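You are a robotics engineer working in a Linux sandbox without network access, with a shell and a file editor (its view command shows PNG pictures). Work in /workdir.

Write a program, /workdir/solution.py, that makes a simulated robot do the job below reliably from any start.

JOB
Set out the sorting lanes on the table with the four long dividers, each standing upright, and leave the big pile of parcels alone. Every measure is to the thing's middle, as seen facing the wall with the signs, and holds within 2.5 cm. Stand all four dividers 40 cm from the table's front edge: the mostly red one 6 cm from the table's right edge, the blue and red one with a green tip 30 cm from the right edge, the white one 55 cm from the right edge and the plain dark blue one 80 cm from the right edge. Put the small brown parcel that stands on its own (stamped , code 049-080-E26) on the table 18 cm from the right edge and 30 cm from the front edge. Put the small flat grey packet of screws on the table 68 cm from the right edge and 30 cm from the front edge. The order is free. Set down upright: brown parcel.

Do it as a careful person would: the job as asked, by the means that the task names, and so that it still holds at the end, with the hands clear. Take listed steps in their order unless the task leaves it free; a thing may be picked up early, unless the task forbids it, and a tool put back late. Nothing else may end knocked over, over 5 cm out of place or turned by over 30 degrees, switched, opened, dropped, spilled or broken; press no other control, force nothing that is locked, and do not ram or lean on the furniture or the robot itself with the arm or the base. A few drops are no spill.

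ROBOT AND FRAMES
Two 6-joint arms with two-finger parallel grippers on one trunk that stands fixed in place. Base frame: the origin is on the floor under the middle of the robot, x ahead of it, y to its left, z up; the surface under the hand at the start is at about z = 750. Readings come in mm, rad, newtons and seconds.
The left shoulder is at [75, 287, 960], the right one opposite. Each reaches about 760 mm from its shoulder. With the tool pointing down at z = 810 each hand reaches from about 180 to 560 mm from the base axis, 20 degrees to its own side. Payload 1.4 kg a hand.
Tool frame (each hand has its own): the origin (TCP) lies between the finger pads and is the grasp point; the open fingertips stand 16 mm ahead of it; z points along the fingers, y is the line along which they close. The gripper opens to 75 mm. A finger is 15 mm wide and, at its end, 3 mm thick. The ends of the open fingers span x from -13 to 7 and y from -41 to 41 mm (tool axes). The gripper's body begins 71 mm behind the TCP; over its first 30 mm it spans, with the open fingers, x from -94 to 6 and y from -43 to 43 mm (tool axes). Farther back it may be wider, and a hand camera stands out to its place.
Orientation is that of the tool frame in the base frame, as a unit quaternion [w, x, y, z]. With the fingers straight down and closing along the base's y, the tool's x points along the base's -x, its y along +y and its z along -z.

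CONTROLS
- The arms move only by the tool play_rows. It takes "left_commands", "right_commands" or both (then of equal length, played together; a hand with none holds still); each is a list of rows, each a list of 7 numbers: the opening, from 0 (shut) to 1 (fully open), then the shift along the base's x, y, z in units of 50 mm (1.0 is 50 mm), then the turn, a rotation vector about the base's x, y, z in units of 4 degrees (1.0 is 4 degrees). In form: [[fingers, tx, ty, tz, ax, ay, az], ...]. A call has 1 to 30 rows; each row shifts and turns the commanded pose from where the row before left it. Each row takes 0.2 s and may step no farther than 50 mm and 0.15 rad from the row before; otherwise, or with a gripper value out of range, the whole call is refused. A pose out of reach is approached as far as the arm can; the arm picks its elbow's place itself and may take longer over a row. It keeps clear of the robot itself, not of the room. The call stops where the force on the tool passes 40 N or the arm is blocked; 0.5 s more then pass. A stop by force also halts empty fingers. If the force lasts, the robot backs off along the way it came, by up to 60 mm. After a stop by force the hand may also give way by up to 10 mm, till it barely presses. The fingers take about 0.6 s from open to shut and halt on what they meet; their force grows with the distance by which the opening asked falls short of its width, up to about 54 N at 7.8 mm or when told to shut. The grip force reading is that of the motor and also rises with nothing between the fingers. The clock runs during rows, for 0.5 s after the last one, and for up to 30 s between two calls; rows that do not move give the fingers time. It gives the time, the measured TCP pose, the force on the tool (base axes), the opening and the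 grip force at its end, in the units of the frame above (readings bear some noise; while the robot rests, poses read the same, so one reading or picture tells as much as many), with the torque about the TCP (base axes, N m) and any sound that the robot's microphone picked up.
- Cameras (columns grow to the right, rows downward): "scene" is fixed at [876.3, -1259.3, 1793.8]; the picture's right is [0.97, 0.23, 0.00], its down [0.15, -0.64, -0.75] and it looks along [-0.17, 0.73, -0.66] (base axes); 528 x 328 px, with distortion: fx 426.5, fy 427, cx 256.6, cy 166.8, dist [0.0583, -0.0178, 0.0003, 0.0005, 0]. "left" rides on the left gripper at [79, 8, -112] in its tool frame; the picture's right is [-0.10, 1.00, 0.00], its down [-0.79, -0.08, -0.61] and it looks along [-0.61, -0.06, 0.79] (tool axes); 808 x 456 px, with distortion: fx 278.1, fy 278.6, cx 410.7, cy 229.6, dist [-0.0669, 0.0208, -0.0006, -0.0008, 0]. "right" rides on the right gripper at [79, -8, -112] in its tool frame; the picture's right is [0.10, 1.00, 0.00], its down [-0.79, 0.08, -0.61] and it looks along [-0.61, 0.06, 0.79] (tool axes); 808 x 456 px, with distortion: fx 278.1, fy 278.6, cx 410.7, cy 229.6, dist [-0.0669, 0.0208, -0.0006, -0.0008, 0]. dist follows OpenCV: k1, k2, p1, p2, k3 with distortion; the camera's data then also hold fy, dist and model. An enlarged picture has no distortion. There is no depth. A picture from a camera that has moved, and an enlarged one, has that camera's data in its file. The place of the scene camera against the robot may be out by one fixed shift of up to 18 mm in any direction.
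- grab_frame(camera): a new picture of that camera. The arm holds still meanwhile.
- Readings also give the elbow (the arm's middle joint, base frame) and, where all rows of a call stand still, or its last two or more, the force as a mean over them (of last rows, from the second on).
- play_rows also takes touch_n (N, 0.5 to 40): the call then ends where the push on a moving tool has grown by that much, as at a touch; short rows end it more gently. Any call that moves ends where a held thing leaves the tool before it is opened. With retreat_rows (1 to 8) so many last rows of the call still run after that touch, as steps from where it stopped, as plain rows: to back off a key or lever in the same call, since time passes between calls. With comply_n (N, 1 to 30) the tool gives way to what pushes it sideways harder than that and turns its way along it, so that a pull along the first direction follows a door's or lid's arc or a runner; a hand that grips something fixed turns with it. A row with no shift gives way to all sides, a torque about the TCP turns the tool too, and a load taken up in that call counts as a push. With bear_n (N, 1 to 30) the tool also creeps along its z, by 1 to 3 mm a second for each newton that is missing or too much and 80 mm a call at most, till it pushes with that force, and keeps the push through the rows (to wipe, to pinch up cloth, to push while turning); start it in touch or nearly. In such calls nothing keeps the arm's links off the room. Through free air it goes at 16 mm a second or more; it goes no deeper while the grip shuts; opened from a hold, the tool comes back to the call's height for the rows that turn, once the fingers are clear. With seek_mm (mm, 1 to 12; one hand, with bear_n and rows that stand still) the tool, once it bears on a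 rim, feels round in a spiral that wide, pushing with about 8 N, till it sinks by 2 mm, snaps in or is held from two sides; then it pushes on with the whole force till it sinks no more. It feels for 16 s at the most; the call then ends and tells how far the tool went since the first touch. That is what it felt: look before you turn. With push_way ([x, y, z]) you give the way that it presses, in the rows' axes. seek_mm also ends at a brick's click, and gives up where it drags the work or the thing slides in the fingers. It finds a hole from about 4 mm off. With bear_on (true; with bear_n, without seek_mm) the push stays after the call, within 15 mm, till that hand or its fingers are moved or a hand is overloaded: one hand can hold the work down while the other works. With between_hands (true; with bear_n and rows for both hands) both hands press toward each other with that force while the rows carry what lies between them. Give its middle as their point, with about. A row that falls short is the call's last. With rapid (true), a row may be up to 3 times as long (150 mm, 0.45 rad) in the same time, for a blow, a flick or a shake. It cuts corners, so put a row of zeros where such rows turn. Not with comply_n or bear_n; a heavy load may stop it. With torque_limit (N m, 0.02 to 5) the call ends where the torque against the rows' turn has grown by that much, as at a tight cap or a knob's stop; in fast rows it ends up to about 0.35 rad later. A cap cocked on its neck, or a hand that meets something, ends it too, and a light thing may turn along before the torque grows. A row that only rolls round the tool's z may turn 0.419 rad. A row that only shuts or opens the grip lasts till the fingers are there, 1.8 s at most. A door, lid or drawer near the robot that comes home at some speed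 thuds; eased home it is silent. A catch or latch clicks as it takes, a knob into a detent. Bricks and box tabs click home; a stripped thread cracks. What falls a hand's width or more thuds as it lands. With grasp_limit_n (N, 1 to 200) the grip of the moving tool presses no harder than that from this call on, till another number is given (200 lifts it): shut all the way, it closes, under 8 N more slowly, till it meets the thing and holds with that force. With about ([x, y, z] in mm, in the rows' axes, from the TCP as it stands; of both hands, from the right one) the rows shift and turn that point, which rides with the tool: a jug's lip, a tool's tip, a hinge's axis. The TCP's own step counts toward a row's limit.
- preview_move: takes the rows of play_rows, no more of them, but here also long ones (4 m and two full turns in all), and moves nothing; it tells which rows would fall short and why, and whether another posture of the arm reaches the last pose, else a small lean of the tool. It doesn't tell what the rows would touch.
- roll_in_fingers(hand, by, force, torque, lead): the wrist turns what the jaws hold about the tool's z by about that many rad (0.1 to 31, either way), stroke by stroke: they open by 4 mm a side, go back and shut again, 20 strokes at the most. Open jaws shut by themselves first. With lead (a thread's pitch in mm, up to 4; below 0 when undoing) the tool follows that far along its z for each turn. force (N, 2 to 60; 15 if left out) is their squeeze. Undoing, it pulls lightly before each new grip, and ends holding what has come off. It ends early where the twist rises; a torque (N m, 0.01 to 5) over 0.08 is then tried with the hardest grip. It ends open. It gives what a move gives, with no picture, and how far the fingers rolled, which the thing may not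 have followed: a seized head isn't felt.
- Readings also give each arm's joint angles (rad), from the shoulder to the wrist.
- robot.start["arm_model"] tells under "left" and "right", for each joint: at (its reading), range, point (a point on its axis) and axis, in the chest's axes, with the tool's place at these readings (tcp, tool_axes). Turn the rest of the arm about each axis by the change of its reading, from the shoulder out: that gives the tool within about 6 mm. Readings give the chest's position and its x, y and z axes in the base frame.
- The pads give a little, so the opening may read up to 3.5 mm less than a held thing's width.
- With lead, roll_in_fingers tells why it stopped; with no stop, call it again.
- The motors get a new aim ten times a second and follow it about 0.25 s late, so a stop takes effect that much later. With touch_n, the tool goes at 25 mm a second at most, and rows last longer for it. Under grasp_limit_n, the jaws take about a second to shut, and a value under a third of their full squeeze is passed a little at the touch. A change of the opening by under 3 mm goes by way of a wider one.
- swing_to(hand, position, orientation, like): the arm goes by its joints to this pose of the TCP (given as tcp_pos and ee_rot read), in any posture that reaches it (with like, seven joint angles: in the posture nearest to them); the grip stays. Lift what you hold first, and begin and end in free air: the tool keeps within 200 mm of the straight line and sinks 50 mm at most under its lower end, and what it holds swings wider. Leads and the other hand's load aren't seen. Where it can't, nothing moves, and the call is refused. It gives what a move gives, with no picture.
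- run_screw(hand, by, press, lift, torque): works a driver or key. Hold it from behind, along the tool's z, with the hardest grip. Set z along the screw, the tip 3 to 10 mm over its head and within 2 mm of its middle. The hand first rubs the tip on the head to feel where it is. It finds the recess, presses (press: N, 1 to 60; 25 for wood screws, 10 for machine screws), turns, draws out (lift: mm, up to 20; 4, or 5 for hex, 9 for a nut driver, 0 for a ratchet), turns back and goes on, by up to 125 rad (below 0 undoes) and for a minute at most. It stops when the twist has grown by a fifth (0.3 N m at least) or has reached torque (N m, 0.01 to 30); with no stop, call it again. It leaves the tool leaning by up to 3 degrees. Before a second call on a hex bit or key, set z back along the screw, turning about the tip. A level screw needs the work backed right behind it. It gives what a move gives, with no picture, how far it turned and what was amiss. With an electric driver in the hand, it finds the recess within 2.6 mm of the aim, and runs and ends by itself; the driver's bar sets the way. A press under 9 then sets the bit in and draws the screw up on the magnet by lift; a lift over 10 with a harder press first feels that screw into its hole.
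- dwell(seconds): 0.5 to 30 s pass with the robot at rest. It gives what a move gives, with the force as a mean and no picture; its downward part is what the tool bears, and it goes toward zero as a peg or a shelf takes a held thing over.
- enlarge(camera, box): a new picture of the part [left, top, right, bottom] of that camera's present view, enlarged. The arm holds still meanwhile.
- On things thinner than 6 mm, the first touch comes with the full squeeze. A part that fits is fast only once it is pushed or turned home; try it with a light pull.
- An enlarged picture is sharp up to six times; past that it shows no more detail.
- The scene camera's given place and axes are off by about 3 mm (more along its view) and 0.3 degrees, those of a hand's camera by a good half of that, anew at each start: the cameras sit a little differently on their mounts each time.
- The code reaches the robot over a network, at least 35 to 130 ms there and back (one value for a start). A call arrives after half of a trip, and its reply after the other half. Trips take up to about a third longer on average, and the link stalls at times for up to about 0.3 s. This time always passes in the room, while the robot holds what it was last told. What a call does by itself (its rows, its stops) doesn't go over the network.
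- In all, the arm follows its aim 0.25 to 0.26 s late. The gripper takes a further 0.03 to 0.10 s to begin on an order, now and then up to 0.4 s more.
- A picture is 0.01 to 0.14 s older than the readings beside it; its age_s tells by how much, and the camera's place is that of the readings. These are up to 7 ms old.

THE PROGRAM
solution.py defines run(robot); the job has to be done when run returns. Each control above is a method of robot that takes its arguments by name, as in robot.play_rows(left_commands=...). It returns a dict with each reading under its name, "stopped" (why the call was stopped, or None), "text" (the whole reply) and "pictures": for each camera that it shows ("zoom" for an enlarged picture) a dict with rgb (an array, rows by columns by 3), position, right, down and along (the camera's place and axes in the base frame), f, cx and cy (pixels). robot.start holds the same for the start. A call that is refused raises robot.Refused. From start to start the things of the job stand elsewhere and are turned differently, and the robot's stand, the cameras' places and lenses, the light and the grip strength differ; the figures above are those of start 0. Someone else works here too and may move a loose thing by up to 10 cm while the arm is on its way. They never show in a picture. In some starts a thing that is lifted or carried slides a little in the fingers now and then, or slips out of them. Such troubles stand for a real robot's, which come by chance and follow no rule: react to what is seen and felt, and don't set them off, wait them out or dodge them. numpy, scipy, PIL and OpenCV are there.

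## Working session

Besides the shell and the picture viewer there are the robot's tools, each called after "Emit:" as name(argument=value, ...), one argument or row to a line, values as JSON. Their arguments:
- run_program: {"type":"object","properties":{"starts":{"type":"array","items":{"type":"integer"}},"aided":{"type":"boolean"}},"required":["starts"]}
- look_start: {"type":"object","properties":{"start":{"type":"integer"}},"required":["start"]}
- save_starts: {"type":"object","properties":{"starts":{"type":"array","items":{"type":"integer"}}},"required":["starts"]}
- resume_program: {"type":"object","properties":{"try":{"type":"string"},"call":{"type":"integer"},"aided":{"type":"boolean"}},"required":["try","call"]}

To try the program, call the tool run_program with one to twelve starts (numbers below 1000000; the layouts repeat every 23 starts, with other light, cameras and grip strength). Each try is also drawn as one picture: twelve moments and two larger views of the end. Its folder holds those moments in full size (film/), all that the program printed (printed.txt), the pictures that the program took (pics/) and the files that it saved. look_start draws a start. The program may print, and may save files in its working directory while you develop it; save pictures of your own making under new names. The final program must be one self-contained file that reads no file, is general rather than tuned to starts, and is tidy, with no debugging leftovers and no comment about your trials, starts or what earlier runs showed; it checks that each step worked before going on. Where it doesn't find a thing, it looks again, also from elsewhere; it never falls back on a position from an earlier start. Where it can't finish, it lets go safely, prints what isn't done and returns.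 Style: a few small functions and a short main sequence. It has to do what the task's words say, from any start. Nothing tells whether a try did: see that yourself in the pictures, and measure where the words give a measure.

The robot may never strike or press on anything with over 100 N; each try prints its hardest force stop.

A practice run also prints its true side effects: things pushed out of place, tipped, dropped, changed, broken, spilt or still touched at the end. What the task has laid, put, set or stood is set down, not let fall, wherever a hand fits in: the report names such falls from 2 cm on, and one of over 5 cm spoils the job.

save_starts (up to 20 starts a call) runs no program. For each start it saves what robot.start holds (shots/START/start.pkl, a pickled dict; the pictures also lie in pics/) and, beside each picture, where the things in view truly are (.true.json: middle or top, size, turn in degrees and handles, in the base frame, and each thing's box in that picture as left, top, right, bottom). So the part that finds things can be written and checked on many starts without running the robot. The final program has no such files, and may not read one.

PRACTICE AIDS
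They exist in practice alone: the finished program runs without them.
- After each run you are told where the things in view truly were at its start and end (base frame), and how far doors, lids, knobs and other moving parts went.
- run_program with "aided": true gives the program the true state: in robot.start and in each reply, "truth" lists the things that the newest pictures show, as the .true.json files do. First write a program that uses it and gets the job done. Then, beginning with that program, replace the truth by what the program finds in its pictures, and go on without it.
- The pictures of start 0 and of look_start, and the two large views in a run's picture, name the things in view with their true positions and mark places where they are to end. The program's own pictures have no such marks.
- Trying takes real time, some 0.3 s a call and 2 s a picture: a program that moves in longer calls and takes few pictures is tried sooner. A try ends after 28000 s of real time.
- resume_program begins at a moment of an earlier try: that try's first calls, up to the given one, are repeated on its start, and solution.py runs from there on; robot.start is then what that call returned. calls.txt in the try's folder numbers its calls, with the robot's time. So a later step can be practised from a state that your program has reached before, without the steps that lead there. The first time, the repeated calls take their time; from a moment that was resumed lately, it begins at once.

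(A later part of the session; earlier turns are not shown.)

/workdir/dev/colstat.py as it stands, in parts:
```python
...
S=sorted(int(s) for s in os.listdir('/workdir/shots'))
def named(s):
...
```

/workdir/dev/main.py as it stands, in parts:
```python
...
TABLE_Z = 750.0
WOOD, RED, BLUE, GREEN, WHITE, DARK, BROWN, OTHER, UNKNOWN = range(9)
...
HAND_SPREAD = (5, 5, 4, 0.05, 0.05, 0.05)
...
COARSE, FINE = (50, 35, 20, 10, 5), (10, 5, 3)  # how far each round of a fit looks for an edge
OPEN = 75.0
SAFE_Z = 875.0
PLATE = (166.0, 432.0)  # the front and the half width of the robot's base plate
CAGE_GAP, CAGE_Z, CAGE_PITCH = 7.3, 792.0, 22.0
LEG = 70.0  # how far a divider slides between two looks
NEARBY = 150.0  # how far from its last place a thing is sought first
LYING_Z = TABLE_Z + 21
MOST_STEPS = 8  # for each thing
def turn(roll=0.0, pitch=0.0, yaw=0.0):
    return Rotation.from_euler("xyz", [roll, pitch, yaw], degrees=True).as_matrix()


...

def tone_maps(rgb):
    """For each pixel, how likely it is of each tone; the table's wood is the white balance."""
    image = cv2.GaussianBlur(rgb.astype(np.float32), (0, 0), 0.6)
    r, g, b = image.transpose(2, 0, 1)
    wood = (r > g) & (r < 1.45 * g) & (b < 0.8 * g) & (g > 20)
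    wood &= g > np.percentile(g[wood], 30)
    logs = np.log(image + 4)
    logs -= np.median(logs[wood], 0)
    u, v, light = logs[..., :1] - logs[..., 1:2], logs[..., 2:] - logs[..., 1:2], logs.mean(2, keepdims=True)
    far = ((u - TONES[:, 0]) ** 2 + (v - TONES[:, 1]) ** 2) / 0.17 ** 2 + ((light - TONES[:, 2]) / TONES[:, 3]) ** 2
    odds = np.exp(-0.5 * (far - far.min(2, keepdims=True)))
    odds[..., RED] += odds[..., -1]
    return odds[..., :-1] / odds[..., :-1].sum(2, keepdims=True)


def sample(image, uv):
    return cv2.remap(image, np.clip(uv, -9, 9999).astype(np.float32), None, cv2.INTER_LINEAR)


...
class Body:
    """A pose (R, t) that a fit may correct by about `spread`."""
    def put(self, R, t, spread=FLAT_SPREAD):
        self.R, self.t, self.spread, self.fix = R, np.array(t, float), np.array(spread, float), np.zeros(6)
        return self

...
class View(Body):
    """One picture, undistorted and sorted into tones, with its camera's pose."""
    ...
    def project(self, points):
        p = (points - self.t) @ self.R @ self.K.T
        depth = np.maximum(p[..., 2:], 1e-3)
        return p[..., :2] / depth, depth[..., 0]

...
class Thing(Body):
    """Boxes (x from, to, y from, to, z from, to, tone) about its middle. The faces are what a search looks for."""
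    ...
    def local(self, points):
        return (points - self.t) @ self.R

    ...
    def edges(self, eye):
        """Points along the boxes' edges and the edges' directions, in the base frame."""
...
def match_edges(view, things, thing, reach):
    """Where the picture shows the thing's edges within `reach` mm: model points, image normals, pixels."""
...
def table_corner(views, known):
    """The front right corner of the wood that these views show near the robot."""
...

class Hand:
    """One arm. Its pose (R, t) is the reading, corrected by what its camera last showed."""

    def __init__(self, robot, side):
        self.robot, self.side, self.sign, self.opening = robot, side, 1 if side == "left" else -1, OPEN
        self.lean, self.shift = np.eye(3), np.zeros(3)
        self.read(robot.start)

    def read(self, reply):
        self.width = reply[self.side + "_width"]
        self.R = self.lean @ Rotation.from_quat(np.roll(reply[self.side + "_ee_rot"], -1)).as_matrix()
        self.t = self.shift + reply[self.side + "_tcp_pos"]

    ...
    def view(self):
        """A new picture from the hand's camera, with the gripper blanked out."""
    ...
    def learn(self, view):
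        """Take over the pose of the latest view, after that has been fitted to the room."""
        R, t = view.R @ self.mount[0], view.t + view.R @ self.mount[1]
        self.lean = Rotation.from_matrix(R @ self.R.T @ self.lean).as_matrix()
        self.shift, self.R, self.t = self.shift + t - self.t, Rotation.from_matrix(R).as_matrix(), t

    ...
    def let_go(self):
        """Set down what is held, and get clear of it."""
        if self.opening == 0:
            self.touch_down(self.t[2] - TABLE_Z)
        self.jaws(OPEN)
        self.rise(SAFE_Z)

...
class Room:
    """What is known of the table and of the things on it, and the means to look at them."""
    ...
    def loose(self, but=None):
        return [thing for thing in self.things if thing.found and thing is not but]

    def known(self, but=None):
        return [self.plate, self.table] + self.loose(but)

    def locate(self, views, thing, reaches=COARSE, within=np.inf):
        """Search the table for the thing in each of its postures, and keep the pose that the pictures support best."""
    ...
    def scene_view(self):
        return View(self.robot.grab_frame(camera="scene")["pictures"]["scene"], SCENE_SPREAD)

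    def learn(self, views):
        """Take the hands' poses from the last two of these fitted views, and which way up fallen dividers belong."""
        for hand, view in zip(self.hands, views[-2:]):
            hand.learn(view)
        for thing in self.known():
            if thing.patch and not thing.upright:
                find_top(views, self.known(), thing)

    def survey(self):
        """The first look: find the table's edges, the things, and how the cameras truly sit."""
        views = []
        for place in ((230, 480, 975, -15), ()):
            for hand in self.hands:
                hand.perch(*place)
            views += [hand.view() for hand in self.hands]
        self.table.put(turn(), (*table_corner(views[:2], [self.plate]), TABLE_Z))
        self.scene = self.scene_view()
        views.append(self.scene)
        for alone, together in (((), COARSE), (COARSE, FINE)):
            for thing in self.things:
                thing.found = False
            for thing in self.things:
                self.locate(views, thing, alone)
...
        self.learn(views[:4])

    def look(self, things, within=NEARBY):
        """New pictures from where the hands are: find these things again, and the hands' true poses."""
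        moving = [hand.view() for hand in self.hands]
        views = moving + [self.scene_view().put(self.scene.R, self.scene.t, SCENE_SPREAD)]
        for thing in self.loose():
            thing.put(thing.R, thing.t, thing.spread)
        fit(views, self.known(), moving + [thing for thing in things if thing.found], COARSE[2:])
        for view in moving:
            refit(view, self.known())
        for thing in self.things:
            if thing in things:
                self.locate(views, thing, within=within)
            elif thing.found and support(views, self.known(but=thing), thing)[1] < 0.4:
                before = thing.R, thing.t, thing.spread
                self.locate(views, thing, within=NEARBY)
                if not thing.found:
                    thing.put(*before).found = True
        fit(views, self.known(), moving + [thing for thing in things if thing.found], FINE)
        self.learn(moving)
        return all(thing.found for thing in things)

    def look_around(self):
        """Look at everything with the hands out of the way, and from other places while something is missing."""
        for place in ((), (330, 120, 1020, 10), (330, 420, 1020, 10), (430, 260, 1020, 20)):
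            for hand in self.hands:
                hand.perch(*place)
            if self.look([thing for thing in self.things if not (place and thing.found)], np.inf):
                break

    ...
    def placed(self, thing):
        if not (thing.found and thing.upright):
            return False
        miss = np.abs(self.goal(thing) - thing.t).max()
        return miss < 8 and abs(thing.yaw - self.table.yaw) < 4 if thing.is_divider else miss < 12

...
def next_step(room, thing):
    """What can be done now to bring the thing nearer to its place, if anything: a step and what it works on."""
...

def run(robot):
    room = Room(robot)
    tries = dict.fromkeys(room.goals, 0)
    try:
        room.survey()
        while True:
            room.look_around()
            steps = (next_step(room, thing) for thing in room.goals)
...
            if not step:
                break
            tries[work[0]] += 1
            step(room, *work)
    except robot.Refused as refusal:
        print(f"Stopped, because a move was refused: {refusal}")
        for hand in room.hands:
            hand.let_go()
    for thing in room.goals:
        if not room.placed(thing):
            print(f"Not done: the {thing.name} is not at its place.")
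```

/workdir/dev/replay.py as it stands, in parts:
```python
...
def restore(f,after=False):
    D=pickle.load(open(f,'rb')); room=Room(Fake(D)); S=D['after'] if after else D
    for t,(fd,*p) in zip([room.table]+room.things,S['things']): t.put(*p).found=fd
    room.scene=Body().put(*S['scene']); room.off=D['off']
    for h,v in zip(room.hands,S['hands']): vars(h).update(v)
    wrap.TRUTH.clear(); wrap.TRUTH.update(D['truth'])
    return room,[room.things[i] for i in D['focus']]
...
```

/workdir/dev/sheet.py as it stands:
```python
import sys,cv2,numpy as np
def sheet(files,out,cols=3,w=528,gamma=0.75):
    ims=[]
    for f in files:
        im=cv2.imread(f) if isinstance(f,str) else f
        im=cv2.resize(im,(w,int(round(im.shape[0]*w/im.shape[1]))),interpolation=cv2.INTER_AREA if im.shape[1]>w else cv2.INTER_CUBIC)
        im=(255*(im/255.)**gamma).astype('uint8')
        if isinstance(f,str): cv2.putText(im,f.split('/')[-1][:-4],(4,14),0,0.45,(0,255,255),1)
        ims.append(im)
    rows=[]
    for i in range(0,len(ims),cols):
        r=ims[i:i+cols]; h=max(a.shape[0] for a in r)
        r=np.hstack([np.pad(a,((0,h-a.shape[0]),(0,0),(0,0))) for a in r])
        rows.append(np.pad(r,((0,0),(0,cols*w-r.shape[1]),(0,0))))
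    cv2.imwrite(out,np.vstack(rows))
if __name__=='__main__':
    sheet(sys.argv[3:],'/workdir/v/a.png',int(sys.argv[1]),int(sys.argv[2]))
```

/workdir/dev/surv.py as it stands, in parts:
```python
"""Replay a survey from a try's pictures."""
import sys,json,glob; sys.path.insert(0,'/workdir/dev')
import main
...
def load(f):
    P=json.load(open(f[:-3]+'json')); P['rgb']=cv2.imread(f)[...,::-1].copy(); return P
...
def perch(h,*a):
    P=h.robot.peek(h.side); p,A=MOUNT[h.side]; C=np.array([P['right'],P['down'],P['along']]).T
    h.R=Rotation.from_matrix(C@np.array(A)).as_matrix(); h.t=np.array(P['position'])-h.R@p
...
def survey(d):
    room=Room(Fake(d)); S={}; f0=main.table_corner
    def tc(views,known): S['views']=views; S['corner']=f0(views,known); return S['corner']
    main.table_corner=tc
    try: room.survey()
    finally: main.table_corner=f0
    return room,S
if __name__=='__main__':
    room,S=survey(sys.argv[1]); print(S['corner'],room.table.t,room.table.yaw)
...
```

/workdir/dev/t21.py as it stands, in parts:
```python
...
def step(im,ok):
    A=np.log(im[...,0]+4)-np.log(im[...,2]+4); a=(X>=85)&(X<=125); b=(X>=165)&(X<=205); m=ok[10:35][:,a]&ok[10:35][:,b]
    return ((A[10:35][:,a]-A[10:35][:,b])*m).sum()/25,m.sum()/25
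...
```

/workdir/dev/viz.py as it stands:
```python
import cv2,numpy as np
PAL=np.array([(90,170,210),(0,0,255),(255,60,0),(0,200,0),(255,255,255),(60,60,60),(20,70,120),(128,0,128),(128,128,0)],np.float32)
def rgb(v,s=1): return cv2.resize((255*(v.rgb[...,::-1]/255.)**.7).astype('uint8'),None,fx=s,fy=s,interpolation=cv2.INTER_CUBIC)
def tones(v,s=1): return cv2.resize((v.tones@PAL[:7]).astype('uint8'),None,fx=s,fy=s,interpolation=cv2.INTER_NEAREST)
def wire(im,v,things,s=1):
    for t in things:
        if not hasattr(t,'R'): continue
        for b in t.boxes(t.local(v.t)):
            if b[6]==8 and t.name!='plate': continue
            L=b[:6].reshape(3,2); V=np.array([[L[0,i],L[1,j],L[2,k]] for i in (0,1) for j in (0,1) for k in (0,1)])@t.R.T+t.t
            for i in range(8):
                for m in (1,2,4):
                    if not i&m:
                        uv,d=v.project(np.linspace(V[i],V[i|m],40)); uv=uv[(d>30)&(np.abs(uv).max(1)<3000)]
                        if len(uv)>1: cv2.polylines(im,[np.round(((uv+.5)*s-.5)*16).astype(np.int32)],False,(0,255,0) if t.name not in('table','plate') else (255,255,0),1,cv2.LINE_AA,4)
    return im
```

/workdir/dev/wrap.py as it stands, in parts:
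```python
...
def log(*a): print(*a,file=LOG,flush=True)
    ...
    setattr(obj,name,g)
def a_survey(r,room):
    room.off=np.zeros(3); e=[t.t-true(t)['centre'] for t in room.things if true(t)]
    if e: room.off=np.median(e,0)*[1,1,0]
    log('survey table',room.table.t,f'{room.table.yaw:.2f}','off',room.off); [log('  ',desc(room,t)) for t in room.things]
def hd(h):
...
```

View /workdir/v/a.png

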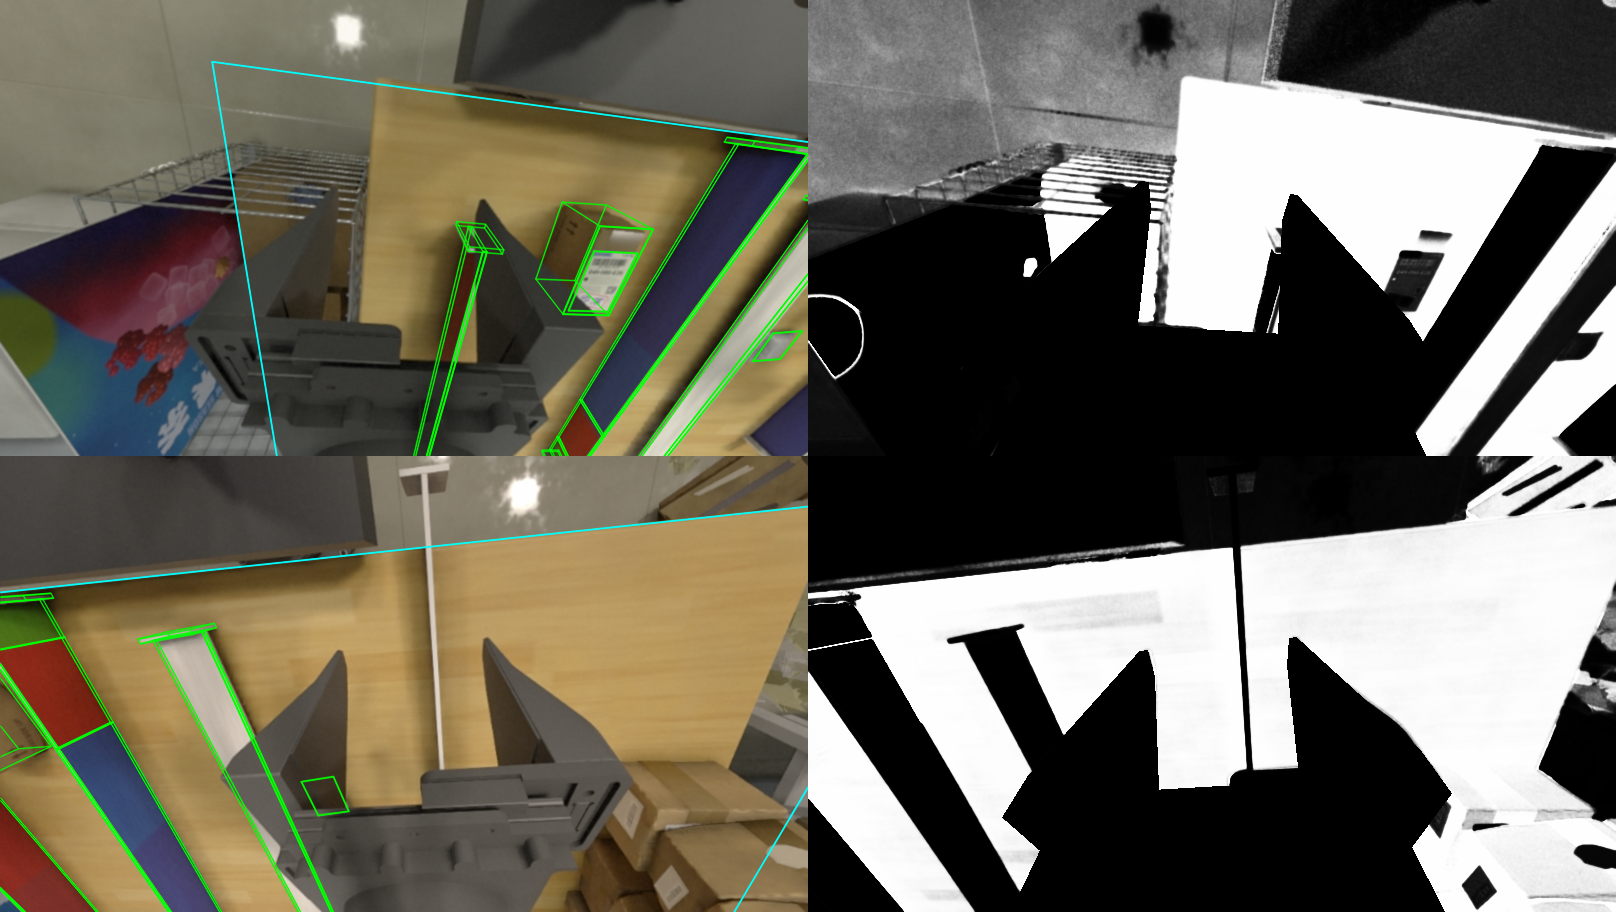

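```bash
cd /workdir; ls runs/*/pics/003_right.png | sed 's#runs/##; s#/pics.*##' | tr '\n' ' '; echo; ls runs/02[34]_start*/data.pkl | wc -l; ls shots | wc -l; ls runs/045_start217/pics | head -20 | tr '\n' ' '
```

```text
025_start0 026_start0 027_start0 028_start1 028_start10 028_start11 028_start2 028_start3 028_start5 028_start6 028_start7 028_start8 028_start9 029_start21 030_start12 030_start21 030_start4 031_start12 031_start21 031_start4 033_start21 033_start27 033_start58 034_start0 034_start10 034_start11 034_start12 034_start21 034_start4 034_start9 035_start13 035_start14 035_start15 035_start16 035_start17 035_start18 035_start20 035_start22 035_start27 035_start44 035_start58 037_start1 037_start15 037_start16 037_start17 037_start2 037_start3 037_start5 037_start50 037_start6 037_start65 037_start7 037_start8 045_start207 045_start209 045_start211 045_start213 045_start216 045_start217 045_start219 045_start220 045_start221 045_start225 045_start226 045_start228 046_start1000 046_start1001 046_start1002 046_start1004 046_start1005 046_start1006 046_start1007 046_start1008 046_start1009 046_start1010 046_start1011 
22
60
000_left.json 000_left.png 000_right.json 000_right.png 000_scene.json 000_scene.png 003_right.json 003_right.png 004_left.json 004_left.png 008_right.json 008_right.png 009_left.json 009_left.png 010_scene.json 010_scene.png 014_right.json 014_right.png 015_left.json 015_left.png 
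```

Emit:
save_starts(
  starts=[3000,3001,3002,3003,3004,3005,3006,3007,3008,3009,3010,3011,3012,3013,3014,3015,3016,3017,3018,3019],
)

```text
shots/3000: start.pkl, pics/000_scene.true.json, pics/000_right.true.json, pics/000_left.true.json
shots/3001: start.pkl, pics/000_scene.true.json, pics/000_right.true.json, pics/000_left.true.json
shots/3002: start.pkl, pics/000_scene.true.json, pics/000_right.true.json, pics/000_left.true.json
shots/3003: start.pkl, pics/000_scene.true.json, pics/000_right.true.json, pics/000_left.true.json
shots/3004: start.pkl, pics/000_scene.true.json, pics/000_right.true.json, pics/000_left.true.json
shots/3005: start.pkl, pics/000_scene.true.json, pics/000_right.true.json, pics/000_left.true.json
shots/3006: start.pkl, pics/000_scene.true.json, pics/000_right.true.json, pics/000_left.true.json
shots/3007: start.pkl, pics/000_scene.true.json, pics/000_right.true.json, pics/000_left.true.json
shots/3008: start.pkl, pics/000_scene.true.json, pics/000_right.true.json, pics/000_left.true.json
shots/3009: start.pkl, pics/000_scene.true.json, pics/000_right.true.json, pics/000_left.true.json
shots/3010: start.pkl, pics/000_scene.true.json, pics/000_right.true.json, pics/000_left.true.json
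shots/3011: start.pkl, pics/000_scene.true.json, pics/000_right.true.json, pics/000_left.true.json
shots/3012: start.pkl, pics/000_scene.true.json, pics/000_right.true.json, pics/000_left.true.json
shots/3013: start.pkl, pics/000_scene.true.json, pics/000_right.true.json, pics/000_left.true.json
shots/3014: start.pkl, pics/000_scene.true.json, pics/000_right.true.json, pics/000_left.true.json
shots/3015: start.pkl, pics/000_scene.true.json, pics/000_right.true.json, pics/000_left.true.json
shots/3016: start.pkl, pics/000_scene.true.json, pics/000_right.true.json, pics/000_left.true.json
shots/3017: start.pkl, pics/000_scene.true.json, pics/000_right.true.json, pics/000_left.true.json
shots/3018: start.pkl, pics/000_scene.true.json, pics/000_right.true.json, pics/000_left.true.json
shots/3019: start.pkl, pics/000_scene.true.json, pics/000_right.true.json, pics/000_left.true.json
```

Emit:
save_starts(
  starts=[3020,3021,3022,3023,3024,3025,3026,3027,3028,3029,3030,3031,3032,3033,3034,3035,3036,3037,3038,3039],
)

```text
shots/3020: start.pkl, pics/000_scene.true.json, pics/000_right.true.json, pics/000_left.true.json
shots/3021: start.pkl, pics/000_scene.true.json, pics/000_right.true.json, pics/000_left.true.json
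shots/3022: start.pkl, pics/000_scene.true.json, pics/000_right.true.json, pics/000_left.true.json
shots/3023: start.pkl, pics/000_scene.true.json, pics/000_right.true.json, pics/000_left.true.json
shots/3024: start.pkl, pics/000_scene.true.json, pics/000_right.true.json, pics/000_left.true.json
shots/3025: start.pkl, pics/000_scene.true.json, pics/000_right.true.json, pics/000_left.true.json
shots/3026: start.pkl, pics/000_scene.true.json, pics/000_right.true.json, pics/000_left.true.json
shots/3027: start.pkl, pics/000_scene.true.json, pics/000_right.true.json, pics/000_left.true.json
shots/3028: start.pkl, pics/000_scene.true.json, pics/000_right.true.json, pics/000_left.true.json
shots/3029: start.pkl, pics/000_scene.true.json, pics/000_right.true.json, pics/000_left.true.json
shots/3030: start.pkl, pics/000_scene.true.json, pics/000_right.true.json, pics/000_left.true.json
shots/3031: start.pkl, pics/000_scene.true.json, pics/000_right.true.json, pics/000_left.true.json
shots/3032: start.pkl, pics/000_scene.true.json, pics/000_right.true.json, pics/000_left.true.json
shots/3033: start.pkl, pics/000_scene.true.json, pics/000_right.true.json, pics/000_left.true.json
shots/3034: start.pkl, pics/000_scene.true.json, pics/000_right.true.json, pics/000_left.true.json
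shots/3035: start.pkl, pics/000_scene.true.json, pics/000_right.true.json, pics/000_left.true.json
shots/3036: start.pkl, pics/000_scene.true.json, pics/000_right.true.json, pics/000_left.true.json
shots/3037: start.pkl, pics/000_scene.true.json, pics/000_right.true.json, pics/000_left.true.json
shots/3038: start.pkl, pics/000_scene.true.json, pics/000_right.true.json, pics/000_left.true.json
shots/3039: start.pkl, pics/000_scene.true.json, pics/000_right.true.json, pics/000_left.true.json
```

Emit:
save_starts(
  starts=[3040,3041,3042,3043,3044,3045,3046,3047,3048,3049,3050,3051,3052,3053,3054,3055,3056,3057,3058,3059],
)

```text
shots/3040: start.pkl, pics/000_scene.true.json, pics/000_right.true.json, pics/000_left.true.json
shots/3041: start.pkl, pics/000_scene.true.json, pics/000_right.true.json, pics/000_left.true.json
shots/3042: start.pkl, pics/000_scene.true.json, pics/000_right.true.json, pics/000_left.true.json
shots/3043: start.pkl, pics/000_scene.true.json, pics/000_right.true.json, pics/000_left.true.json
shots/3044: start.pkl, pics/000_scene.true.json, pics/000_right.true.json, pics/000_left.true.json
shots/3045: start.pkl, pics/000_scene.true.json, pics/000_right.true.json, pics/000_left.true.json
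shots/3046: start.pkl, pics/000_scene.true.json, pics/000_right.true.json, pics/000_left.true.json
shots/3047: start.pkl, pics/000_scene.true.json, pics/000_right.true.json, pics/000_left.true.json
shots/3048: start.pkl, pics/000_scene.true.json, pics/000_right.true.json, pics/000_left.true.json
shots/3049: start.pkl, pics/000_scene.true.json, pics/000_right.true.json, pics/000_left.true.json
shots/3050: start.pkl, pics/000_scene.true.json, pics/000_right.true.json, pics/000_left.true.json
shots/3051: start.pkl, pics/000_scene.true.json, pics/000_right.true.json, pics/000_left.true.json
shots/3052: start.pkl, pics/000_scene.true.json, pics/000_right.true.json, pics/000_left.true.json
shots/3053: start.pkl, pics/000_scene.true.json, pics/000_right.true.json, pics/000_left.true.json
shots/3054: start.pkl, pics/000_scene.true.json, pics/000_right.true.json, pics/000_left.true.json
shots/3055: start.pkl, pics/000_scene.true.json, pics/000_right.true.json, pics/000_left.true.json
shots/3056: start.pkl, pics/000_scene.true.json, pics/000_right.true.json, pics/000_left.true.json
shots/3057: start.pkl, pics/000_scene.true.json, pics/000_right.true.json, pics/000_left.true.json
shots/3058: start.pkl, pics/000_scene.true.json, pics/000_right.true.json, pics/000_left.true.json
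shots/3059: start.pkl, pics/000_scene.true.json, pics/000_right.true.json, pics/000_left.true.json
```

```bash
cd /workdir; cat dev/colstat.py | head -20; cat > dev/t30.py <<'EOF'
"""Wood against floor near the table's corner, per picture."""
import sys,pickle; sys.path.insert(0,'/workdir/dev')
from surv import *
from colstat import named
cv2.setNumThreads(1)
plate=Thing("base plate", [(-100, 170, -440, 440, 790, 860, UNKNOWN)]).put(turn(), (0, 0, 0))
def corner(n): return np.array(named(n%23)['parcel']['centre'][:2])-[180,300]
def stats(P,n):
    v=View(P,HAND_SPREAD); c=corner(n)
    logs=np.log(cv2.GaussianBlur(v.rgb,(0,0),1.5)+4); r,g,b=v.rgb.transpose(2,0,1)
    w=(r>g)&(r<1.45*g)&(b<.8*g)&(g>20); w&=g>np.percentile(g[w],30); ref=np.median(logs[w],0); logs-=ref
    F=np.dstack([logs[...,0]-logs[...,1],logs[...,2]-logs[...,1],logs.mean(2),v.tones[...,WOOD]+v.tones[...,BROWN]])
    out=[]
    for (x0,x1,y0,y1) in ((30,120,35,100),(-60,60,-170,-70)):
        pts=np.array([(c[0]+x,c[1]+y,750) for x in range(x0,x1,5) for y in range(y0,y1,5)],float)
        uv,d=v.project(pts); ok=(uv>2).all(1)&(uv<np.array(v.rgb.shape[1::-1])-3).all(1)
        if ok.sum()<30: return None
        out.append(np.median(sample(F,uv[None,ok])[0],0))
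    return np.r_[out[0],out[1],ref[2]-ref[1]]
if __name__=='__main__':
    R={}
    for f in sorted(glob.glob('runs/*/pics/003_right.png')):
        n=int(f.split('start')[1].split('/')[0]); R['e',n]=stats(load(f),n)
    for f in sorted(glob.glob('shots/*/start.pkl')):
        n=int(f.split('/')[1]); R['s',n]=stats(pickle.load(open(f,'rb'))['pictures']['right'],n)
    np.set_printoptions(precision=2)
    for k in 'es':
        L=[(n,r) for (kk,n),r in R.items() if kk==k and r is not None]; A=np.array([r for _,r in L]); print(k,len(L),'wood u v l p | floor u v l p | wood b/g')
        for q in (0,5,50,95,100): print(q,np.percentile(A,q,axis=0))
        for n,r in sorted(L,key=lambda x:-x[1][7])[:8]: print('  ',n,r)
EOF
OMP_NUM_THREADS=1 python3 dev/t30.py
```

```text
import sys,os; sys.path.insert(0,'/workdir/dev')
from cam import *
np.set_printoptions(precision=2,suppress=True,linewidth=150)
S=sorted(int(s) for s in os.listdir('/workdir/shots'))
def named(s):
    T=truth(s); d=sorted([t for t in T if t['name']=='divider'],key=lambda t:t['centre'][1])
    o={'red':d[0],'white':d[1],'blue':d[2]} if len(d)==3 else {}
    if s%23==4: o['white'],o['blue']=sorted(d[1:],key=lambda t:t['tilt'])
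    for t in T:
        if t['name'].startswith('green'):o['green']=t
        if t['name']=='parcel':o['parcel']=t
        if t['name'].startswith('screw'):o['packet']=t
        if t['name'].startswith('sorting'):o['table']=t
    return o
if __name__=='__main__':
  out={}
  for s in S:
    o=named(s)
    if len(o)<7: print(s,o.keys());continue
    p=load(f'/workdir/shots/{s}/pics/000_scene.png'); im=cv2.GaussianBlur(p['rgb'].astype('float32'),(0,0),0.7)
e 50 wood u v l p | floor u v l p | wood b/g
0 [-0.   -0.25 -0.36  0.99 -0.19  0.23 -0.27  0.01 -0.65]
5 [ 0.   -0.12 -0.26  0.99 -0.19  0.41 -0.2   0.01 -0.62]
50 [ 0.01 -0.03 -0.04  0.99 -0.18  0.44 -0.06  0.02 -0.58]
95 [ 0.02 -0.02  0.03  1.   -0.18  0.46  0.1   0.03 -0.5 ]
100 [ 0.1  -0.01  0.03  1.   -0.08  0.47  0.19  0.53 -0.45]
   1010 [ 0.1  -0.25 -0.05  1.   -0.08  0.23 -0.09  0.53 -0.45]
   1002 [ 0.01 -0.08 -0.03  0.99 -0.18  0.42 -0.17  0.04 -0.61]
   27 [ 0.01 -0.04 -0.02  0.99 -0.18  0.4  -0.02  0.04 -0.52]
   58 [ 0.01 -0.03  0.03  0.99 -0.17  0.43 -0.19  0.03 -0.59]
   20 [ 0.01 -0.01 -0.04  0.99 -0.18  0.41  0.07  0.03 -0.49]
   44 [ 0.01 -0.03 -0.01  0.99 -0.18  0.42 -0.05  0.03 -0.55]
   14 [ 0.01 -0.03  0.01  0.99 -0.18  0.42 -0.1   0.03 -0.54]
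   219 [ 0.01 -0.02  0.03  0.99 -0.18  0.43 -0.11  0.03 -0.57]
s 54 wood u v l p | floor u v l p | wood b/g
0 [-0.   -0.15 -0.5   0.98 -0.19  0.39 -0.3   0.01 -0.67]
5 [ 0.   -0.12 -0.36  0.98 -0.19  0.41 -0.27  0.02 -0.62]
50 [ 0.01 -0.02  0.    0.99 -0.18  0.44 -0.09  0.02 -0.57]
95 [ 0.02 -0.01  0.09  1.   -0.18  0.47  0.01  0.04 -0.5 ]
100 [ 0.05 -0.    0.12  1.   -0.17  0.48  0.05  0.06 -0.45]
   3043 [ 0.   -0.02  0.12  0.98 -0.18  0.39 -0.12  0.06 -0.48]
   3026 [ 0.01 -0.09  0.04  0.99 -0.18  0.4  -0.18  0.05 -0.6 ]
   28 [-0.   -0.01  0.1   0.98 -0.18  0.41 -0.2   0.04 -0.6 ]
   3020 [ 0.   -0.02  0.1   0.98 -0.18  0.41 -0.17  0.04 -0.5 ]
   58 [ 0.01 -0.02  0.06  0.99 -0.17  0.43 -0.19  0.03 -0.59]
   3025 [ 0.01 -0.01  0.07  0.98 -0.18  0.42 -0.1   0.03 -0.45]
   30 [ 0.01 -0.02  0.04  0.99 -0.18  0.43 -0.16  0.03 -0.56]
   3044 [ 0.01 -0.02 -0.03  0.99 -0.18  0.42 -0.1   0.03 -0.55]
```

```bash
cd /workdir; cat > dev/t31.py <<'EOF'
"""Old against new white balance over many pictures."""
import sys,glob,random; import numpy as np,cv2
from multiprocessing import Pool
cv2.setNumThreads(1)
def one(f):
    image=cv2.GaussianBlur(cv2.imread(f)[...,::-1].astype(np.float32),(0,0),0.6); r,g,b=image.transpose(2,0,1); logs=np.log(image+4)
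    w=(r>g)&(r<1.45*g)&(b<.8*g)&(g>20); w0=w&(g>np.percentile(g[w],30)); old=np.median(logs[w0],0)
    pale=logs[...,2]-logs[...,1]; w1=w&(pale<np.percentile(pale[w],15)+0.28); n=w1.mean(); w1&=g>np.percentile(g[w1],30); new=np.median(logs[w1],0)
    d=new-old
    return f,[d[0]-d[1],d[2]-d[1],d.mean(),np.exp(new[0]-new[1]),np.exp(new[2]-new[1]),np.exp(new[1]),n,1-n/w.mean()]
if __name__=='__main__':
    random.seed(0); F=glob.glob('shots/*/pics/000_*.png')+glob.glob('runs/0[34]*/pics/00[3489]_*.png')+random.sample(glob.glob('runs/04[56]*/pics/*.png'),1200)
    R=Pool(2).map(one,F,20); A=np.array([r for _,r in R]); np.set_printoptions(precision=3,suppress=True,linewidth=160)
    print(len(A),'du dv dlight | r/g b/g g | share of picture, share cut')
    for q in (0,1,5,50,95,99,100): print(q,np.percentile(A,q,axis=0))
    for f,r in sorted(R,key=lambda x:-abs(x[1][1]))[:14]: print(f,np.array(r))
EOF
OMP_NUM_THREADS=1 python3 dev/t31.py
```

```text
1816 du dv dlight | r/g b/g g | share of picture, share cut
0 [-0.005 -0.244 -0.131  1.053  0.483 68.098  0.153  0.002]
1 [-0.002 -0.074 -0.01   1.118  0.506 81.422  0.176  0.015]
5 [-0.001 -0.021 -0.002  1.154  0.515 87.138  0.242  0.022]
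50 [  0.     -0.003   0.005   1.217   0.555 102.567   0.388   0.06 ]
95 [  0.004  -0.      0.017   1.285   0.598 119.72    0.569   0.153]
99 [  0.008   0.001   0.027   1.316   0.62  127.149   0.611   0.339]
100 [  0.113   0.003   0.054   1.35    0.641 137.63    0.655   0.468]
runs/046_start1010/pics/275_right.png [ 0.113 -0.244  0.054  1.231  0.509 98.757  0.231  0.452]
runs/046_start1010/pics/003_right.png [  0.093  -0.228  -0.007   1.234   0.515 102.417   0.222   0.41 ]
runs/046_start1010/pics/003_right.png [  0.093  -0.228  -0.007   1.234   0.515 102.417   0.222   0.41 ]
runs/046_start1010/pics/337_right.png [ 0.08  -0.169 -0.065  1.246  0.499 93.111  0.165  0.468]
runs/046_start1010/pics/642_right.png [  0.034  -0.145   0.001   1.228   0.526 100.802   0.274   0.292]
runs/046_start1010/pics/295_right.png [ 0.106 -0.126 -0.131  1.193  0.56  68.098  0.173  0.327]
runs/046_start1010/pics/243_right.png [ -0.004  -0.116   0.007   1.231   0.516 106.106   0.281   0.306]
runs/046_start1010/pics/271_right.png [  0.004  -0.111   0.021   1.237   0.511 102.468   0.28    0.324]
shots/3041/pics/000_scene.png [  0.002  -0.107   0.005   1.257   0.53  102.499   0.234   0.222]
runs/046_start1011/pics/153_scene.png [  0.007  -0.089   0.046   1.257   0.516 103.358   0.296   0.384]
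runs/046_start1011/pics/166_scene.png [  0.004  -0.089   0.042   1.26    0.514 104.353   0.295   0.387]
shots/3026/pics/000_right.png [  0.002  -0.089   0.02    1.245   0.507 105.368   0.259   0.267]
runs/046_start1010/pics/248_right.png [  0.001  -0.089   0.023   1.237   0.513 104.165   0.288   0.303]
runs/046_start1011/pics/124_scene.png [  0.004  -0.084   0.035   1.257   0.517 104.658   0.303   0.352]
```

```bash
cd /workdir; python3 - <<'EOF'
s=open('dev/main.py').read()
def rep(a,b):
    global s
    assert s.count(a)==1,a
    s=s.replace(a,b)
rep('''def tone_maps(rgb):
    """For each pixel, how likely it is of each tone; the table's wood is the white balance."""
    image = cv2.GaussianBlur(rgb.astype(np.float32), (0, 0), 0.6)
    r, g, b = image.transpose(2, 0, 1)
    wood = (r > g) & (r < 1.45 * g) & (b < 0.8 * g) & (g > 20)
    wood &= g > np.percentile(g[wood], 30)
    logs = np.log(image + 4)
    logs -= np.median(logs[wood], 0)
''','''def balanced(rgb):
    """The picture's log colours, against those of the table's wood: the yellowest large part of it."""
    image = cv2.GaussianBlur(rgb.astype(np.float32), (0, 0), 0.6)
    (r, g, b), logs = image.transpose(2, 0, 1), np.log(image + 4)
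    wood, pale = (r > 0.95 * g) & (r < 1.55 * g) & (b < 0.8 * g) & (g > 20), logs[..., 2] - logs[..., 1]
    wood &= pale < np.percentile(pale[wood], 15) + 0.28
    wood &= g > np.percentile(g[wood], 30)
    return logs - np.median(logs[wood], 0)


def tone_maps(rgb):
    """For each pixel, how likely it is of each tone."""
    logs = balanced(rgb)
''')
open('dev/main.py','w').write(s)
EOF
cat > dev/t32.py <<'EOF'
"""Replay all stored surveys: table error, things found, and edge counts for right and wrong corners."""
import sys; sys.path.insert(0,'/workdir/dev')
from surv import *
from colstat import named
from multiprocessing import Pool
cv2.setNumThreads(1)
def counts(views,room):
    P=room.table.local(np.vstack([match_edges(v,room.known(),room.table,3)[0] for v in views]))
    return int((P[:,0]<0).sum()),int((P[:,1]<2).sum())
def one(d):
    n=int(d.split('start')[1]); V=[]; f0=main.fit
    def fit(views,*a): V[:]=views; return f0(views,*a)
    main.fit=fit
    try: room,S=survey(d)
    except Exception as e: return f'{d} {e!r}'[:100]
    finally: main.fit=f0
    c=np.array(named(n%23)['parcel']['centre'][:2])-[180,300]; o=named(n%23)
    e=[np.abs(room.table.local(t.t)[:2]-(o[k]['centre'][:2]-c)).max() if t.found else 999 for t,k in zip(room.things,('green','red','blue','white','parcel','packet'))]
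    line=f"{n} c0{S['corner']-c} tab{room.table.t[:2]-c} worst {max(e):.0f} edges{counts(V,room)} wrong"
    R,t=room.table.R,room.table.t
    for off in ((0,-170),(0,-100),(0,90),(-80,0),(80,0)):
        room.table.put(R,t+(*off,0)); f0(V,room.known(),[room.table],COARSE)
        if np.abs(room.table.t-t).max()>15: line+=f' {counts(V,room)}'
    return line
if __name__=='__main__':
    D={}
    for f in sorted(glob.glob('runs/0[34]*/pics/003_right.png')): D[int(f.split('start')[1].split('/')[0])]=f.split('/pics')[0]
    for l in Pool(2).imap(one,[D[k] for k in sorted(D)]): print(l,flush=True)
EOF
OMP_NUM_THREADS=1 OPENBLAS_NUM_THREADS=1 timeout 575 python3 dev/t32.py
```

```text
0 c0[-10. -10.] tab[-1.37  0.24] worst 2 edges(54, 41) wrong (40, 4) (48, 2) (52, 0) (0, 42) (0, 39)
1 c0[-10.   0.] tab[ 0.2  -2.12] worst 2 edges(47, 107) wrong (24, 2) (40, 12) (0, 98) (2, 101)
2 c0[-10.  10.] tab[-1.34 -5.78] worst 2 edges(18, 109) wrong (8, 4) (14, 13) (22, 0) (0, 101) (0, 102)
3 c0[-10.  10.] tab[-0.2  -2.39] worst 2 edges(34, 93) wrong (28, 0) (38, 2) (28, 0) (0, 90) (0, 86)
4 c0[-10.   0.] tab[-3.91 -1.54] worst 3 edges(66, 23) wrong (48, 2) (54, 0) (60, 0) (0, 23) (0, 14)
5 c0[  0. -40.] tab[-8.57  2.8 ] worst 2 edges(34, 20) wrong (32, 2) (30, 8) (34, 0) (0, 25) (0, 21)
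6 c0[-10.  10.] tab[ 3.56 -6.35] worst 3 edges(20, 25) wrong (10, 4) (16, 11) (20, 0) (0, 30) (0, 22)
7 c0[  0. -20.] tab[-5.71 -1.86] worst 4 edges(42, 10) wrong (38, 0) (40, 10) (42, 0) (0, 10)
8 c0[-10. -30.] tab[-0.55 -3.3 ] worst 3 edges(38, 10) wrong (28, 0) (34, 12) (38, 0) (0, 16) (0, 10)
9 c0[-10. -20.] tab[ 2.12 -0.33] worst 5 edges(28, 44) wrong (24, 0) (28, 13) (28, 0) (0, 46) (1, 46)
10 c0[0. 0.] tab[-1.97  0.93] worst 3 edges(56, 94) wrong (32, 0) (46, 10) (52, 0) (0, 80) (0, 97)
11 c0[-10. -20.] tab[-2.12 -3.48] worst 3 edges(6, 10) wrong (10, 4) (8, 16) (6, 48) (2, 8) (0, 11)
12 c0[-10. -21.] tab[ 0.49 -1.58] worst 3 edges(36, 48) wrong (26, 0) (32, 14) (0, 57) (0, 49)
13 c0[-20. -20.] tab[ 0.99 -1.91] worst 4 edges(22, 38) wrong (22, 0) (22, 8) (25, 0) (0, 50) (0, 42)
14 c0[-10. -10.] tab[ 3.51 -0.62] worst 3 edges(86, 43) wrong (74, 0) (84, 12) (90, 0) (0, 40) (0, 42)
15 c0[-10. -30.] tab[-3.39 -0.47] worst 3 edges(28, 12) wrong (22, 0) (26, 8) (27, 0) (0, 10) (0, 8)
16 c0[-10.  10.] tab[ 4.22 -2.18] worst 2 edges(90, 99) wrong (70, 2) (82, 10) (87, 0) (0, 93) (0, 88)
17 c0[  0. -20.] tab[-7.78 -3.77] worst 2 edges(52, 58) wrong (38, 0) (48, 12) (60, 0) (0, 58) (0, 46)
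18 c0[-10.   0.] tab[-1.14 -0.78] worst 3 edges(26, 21) wrong (24, 0) (27, 10) (30, 0) (0, 22) (0, 17)
20 c0[-10. -10.] tab[-6.92 -0.38] worst 2 edges(24, 87) wrong (12, 6) (14, 2) (22, 0) (0, 90) (4, 96)
21 c0[-10. -10.] tab[-3.18 -0.76] worst 4 edges(28, 25) wrong (20, 2) (24, 8) (24, 0) (2, 24) (0, 12)
22 c0[0. 0.] tab[ 0.93 -0.67] worst 3 edges(30, 24) wrong (20, 2) (26, 12) (27, 0) (0, 20) (0, 18)
27 c0[-10.   0.] tab[-1.58 -3.5 ] worst 36 edges(16, 53) wrong (8, 0) (14, 2) (12, 0) (0, 48) (0, 46)
44 c0[-10. -10.] tab[-3.57 -1.48] worst 7 edges(44, 66) wrong (32, 6) (40, 8) (42, 0) (0, 56) (1, 49)
50 c0[-10.   0.] tab[-4.25 -3.77] worst 3 edges(56, 63) wrong (37, 0) (48, 2) (52, 0) (0, 67) (0, 59)
58 c0[-10.  -1.] tab[-2.23 -3.71] worst 3 edges(16, 90) wrong (12, 0) (19, 13) (0, 98) (0, 94)
65 c0[-20.   0.] tab[ 3.21 -5.67] worst 2 edges(72, 49) wrong (64, 0) (74, 10) (74, 0) (0, 50) (0, 44)
207 c0[-10. -10.] tab[-3.82  0.3 ] worst 2 edges(54, 40) wrong (44, 4) (50, 2) (50, 0) (0, 42) (0, 39)
209 c0[-20.  10.] tab[-1.28 -3.08] worst 2 edges(16, 110) wrong (6, 2) (0, 103) (0, 96)
211 c0[-10.   0.] tab[-5.18 -3.53] worst 5 edges(28, 22) wrong (24, 0) (26, 2) (26, 0) (0, 19) (0, 12)
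213 c0[-10.  10.] tab[ 1.98 -5.71] worst 3 edges(28, 74) wrong (10, 4) (24, 19) (30, 0) (0, 74) (0, 60)
216 c0[  0. -10.] tab[ 0.35 -0.74] worst 5 edges(12, 86) wrong (16, 0) (12, 7) (12, 0) (0, 79) (0, 91)
217 c0[0. 0.] tab[-2.55 -1.13] worst 3 edges(28, 68) wrong (20, 0) (28, 14) (33, 0) (0, 65) (0, 81)
219 c0[-10. -21.] tab[ 0.58 -4.15] worst 3 edges(36, 50) wrong (26, 0) (33, 13) (0, 59) (0, 52)
220 c0[-20.   0.] tab[3.81 2.1 ] worst 3 edges(34, 90) wrong (32, 0) (36, 8) (0, 95) (0, 89)
221 c0[-10. -10.] tab[ 2.21 -0.54] worst 3 edges(86, 43) wrong (72, 0) (82, 14) (90, 0) (0, 44) (0, 40)
225 c0[-10.   0.] tab[ 1.21 -2.73] worst 3 edges(42, 56) wrong (30, 0) (38, 13) (44, 0) (0, 59) (0, 50)
226 c0[-20.   0.] tab[-1.13 -7.4 ] worst 3 edges(42, 101) wrong (28, 2) (0, 97) (0, 101)
228 c0[-10. -10.] tab[-1.79 -1.11] worst 5 edges(52, 25) wrong (44, 7) (48, 2) (50, 0) (0, 26) (3, 18)
1000 c0[-20. -20.] tab[ 1.38 -4.85] worst 3 edges(14, 12) wrong (6, 4) (14, 0) (18, 47) (0, 8) (2, 12)
1001 c0[-10.  -1.] tab[-3.86 -2.02] worst 3 edges(34, 100) wrong (28, 0) (34, 12) (0, 102) (0, 90)
1002 c0[-20. -20.] tab[1.1  0.78] worst 3 edges(17, 42) wrong (12, 0) (15, 9) (20, 0) (0, 51) (0, 45)
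1004 c0[-20. -20.] tab[-4.94 -5.17] worst 5 edges(24, 10) wrong (18, 0) (24, 11) (28, 0) (0, 14) (0, 7)
1005 c0[-10.  10.] tab[ 5.16 -1.72] worst 1 edges(96, 51) wrong (85, 2) (99, 10) (96, 0) (0, 51) (0, 39)
1006 c0[  0. -20.] tab[-10.61  -3.52] worst 3 edges(52, 20) wrong (28, 0) (42, 10) (56, 0) (0, 22) (0, 22)
1007 c0[-10.   0.] tab[ 3.65 -4.18] worst 3 edges(28, 67) wrong (22, 0) (25, 12) (40, 0) (0, 66) (2, 64)
1008 c0[-20.   0.] tab[ 1.48 -4.92] worst 3 edges(102, 98) wrong (80, 2) (96, 12) (101, 0) (0, 96) (0, 94)
1009 c0[-10. -10.] tab[-2.92  0.89] worst 2 edges(28, 88) wrong (12, 6) (22, 2) (28, 0) (0, 80) (0, 84)
1010 c0[-10. -10.] tab[-2.74 -0.39] worst 2 edges(46, 67) wrong (30, 5) (36, 2) (36, 0) (0, 67) (0, 59)
1011 c0[0. 0.] tab[1.73 2.05] worst 2 edges(52, 70) wrong (39, 2) (48, 13) (58, 0) (0, 66) (0, 55)
```

```bash
cd /workdir; python3 - <<'EOF'
s=open('dev/main.py').read()
def rep(a,b):
    global s
    assert s.count(a)==1,a
    s=s.replace(a,b)
rep('''class Hand:
''','''def corner_contrast(view, table):
    """How much more wood the view shows just inside the table's corner than just beyond either of its edges."""
    def wood(ahead, left):
        spots = np.array(list(product(range(8, 32, 4), range(8, 32, 4), [0]))) * (ahead, left, 0)
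        tones = sample(view.tones, view.project(spots @ table.R.T + table.t)[0][None])
        return (tones[..., WOOD] + tones[..., BROWN]).mean()

    return wood(1, 1) - max(wood(-1, 1), wood(1, -1))


class Hand:
''')
a=s.index('    def survey(self):'); b=s.index('    def look(self, things')
s=s[:a]+'''    def survey(self, lookout):
        """Find the table's edges, the things, and how the cameras truly sit; false if the edges don't show clearly."""
        views = []
        for place in (lookout, ()):
            for hand in self.hands:
                hand.perch(*place)
            views += [hand.view() for hand in self.hands]
        self.table.put(turn(), (*table_corner(views[:2], [self.plate]), TABLE_Z))
        self.scene = self.scene_view()
        views.append(self.scene)
        for alone, together in (((), COARSE), (COARSE, FINE)):
            for thing in self.things:
                thing.found = False
            for thing in self.things:
                self.locate(views, thing, alone)
            fit(views, self.known(), views + [self.table] + self.loose(), together)
        self.table.found = corner_contrast(views[0], self.table) > 0.6
        if self.table.found:
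            self.learn(views[:4])
        return self.table.found

'''+s[b:]
rep("        if not (thing.found and thing.upright):\n","        if not (self.table.found and thing.found and thing.upright):\n")
rep('''SAFE_Z = 875.0
''','''SAFE_Z = 875.0
# Places for the hands (ahead, outward, height, pitch) from which their cameras see the table's corner, or its top.
CORNER_LOOKOUTS = ((230, 480, 975, -15), (250, 530, 990, -8), (240, 440, 1000, -12))
LOOKOUTS = ((), (330, 120, 1020, 10), (330, 420, 1020, 10), (430, 260, 1020, 20))
''')
rep("for place in ((), (330, 120, 1020, 10), (330, 420, 1020, 10), (430, 260, 1020, 20)):","for place in LOOKOUTS:")
a=s.index('def run(robot):')
s=s[:a]+'''def set_out(room):
    """Look at everything and take the next step that can be taken, till there is none."""
    tries = dict.fromkeys(room.goals, 0)
    while True:
        room.look_around()
        steps = (next_step(room, thing) for thing in room.goals)
        step, *work = next((step for step in steps if step and tries[step[1]] < MOST_STEPS), [None])
        if not step:
            return
        tries[work[0]] += 1
        step(room, *work)


def run(robot):
    room = Room(robot)
    try:
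        if any(room.survey(lookout) for lookout in CORNER_LOOKOUTS):
            set_out(room)
        else:
            print("The table's edges were not found, so nothing was moved.")
    except robot.Refused as refusal:
        print(f"Stopped, because a move was refused: {refusal}")
        for hand in room.hands:
            hand.let_go()
    for thing in room.goals:
        if not room.placed(thing):
            print(f"Not done: the {thing.name} is not at its place.")
'''
open('dev/main.py','w').write(s)
t=open('dev/surv.py').read().replace('room.survey()','room.survey(())'); open('dev/surv.py','w').write(t)
t=open('dev/wrap.py').read().replace('def a_survey(r,room):','def a_survey(r,room,*a):').replace("log('survey table',","log('survey',r,'table',"); open('dev/wrap.py','w').write(t)
t=open('dev/replay.py').read().replace("room.scene=Body()","room.table.found=True; room.scene=Body()"); open('dev/replay.py','w').write(t)
t=open('dev/t32.py').read()
a=t.index('def counts'); b=t.index('def one')
t=t[:a]+"def counts(views,room): return ' %.2f'%corner_contrast(views[0],room.table)\n"+t[b:]
t=t.replace("""line=f"{n} c0{S['corner']-c} tab{room.table.t[:2]-c} worst {max(e):.0f} edges{counts(V,room)} wrong\"""","""line=f"{n}:{counts(V,room)}"; W=[]""").replace("line+=f' {counts(V,room)}'","W.append(float(counts(V,room)))").replace("    return line\n","    return line+f'/{max(W):.2f}'\n").replace("print(l,flush=True)","print(l,end=' | ',flush=True)")
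open('dev/t32.py','w').write(t)
EOF
OMP_NUM_THREADS=1 OPENBLAS_NUM_THREADS=1 timeout 575 python3 dev/t32.py; awk 'length>120{print FILENAME": "FNR": "length}' dev/main.py
```

```text
0: 0.91/0.01 | 1: 0.94/0.01 | 2: 0.94/0.00 | 3: 0.93/0.01 | 4: 0.92/0.01 | 5: 0.91/0.01 | 6: 0.95/0.00 | 7: 0.92/-0.00 | 8: 0.93/-0.00 | 9: 0.91/0.01 | 10: 0.95/-0.00 | 11: 0.97/0.00 | 12: 0.88/0.01 | 13: 0.78/0.01 | 14: 0.94/-0.00 | 15: 0.91/-0.00 | 16: 0.93/0.01 | 17: 0.95/-0.00 | 18: 0.92/0.01 | 20: 0.91/0.02 | 21: 0.91/0.02 | 22: 0.94/0.01 | 27: 0.92/0.01 | 44: 0.92/0.02 | 50: 0.91/0.03 | 58: 0.92/-0.00 | 65: 0.94/0.01 | 207: 0.91/0.01 | 209: 0.94/0.00 | 211: 0.91/0.02 | 213: 0.93/0.00 | 216: 0.92/-0.00 | 217: 0.95/-0.00 | 219: 0.90/-0.00 | 220: 0.80/-0.00 | 221: 0.95/-0.00 | 225: 0.92/0.00 | 226: 0.93/0.01 | 228: 0.93/0.01 | 1000: 0.96/0.00 | 1001: 0.93/0.00 | 1002: 0.83/-0.00 | 1004: 0.92/0.01 | 1005: 0.96/0.01 | 1006: 0.96/-0.00 | 1007: 0.90/0.01 | 1008: 0.92/0.02 | 1009: 0.90/0.03 | 1010: 0.94/0.01 | 1011: 0.96/0.01 | 
```

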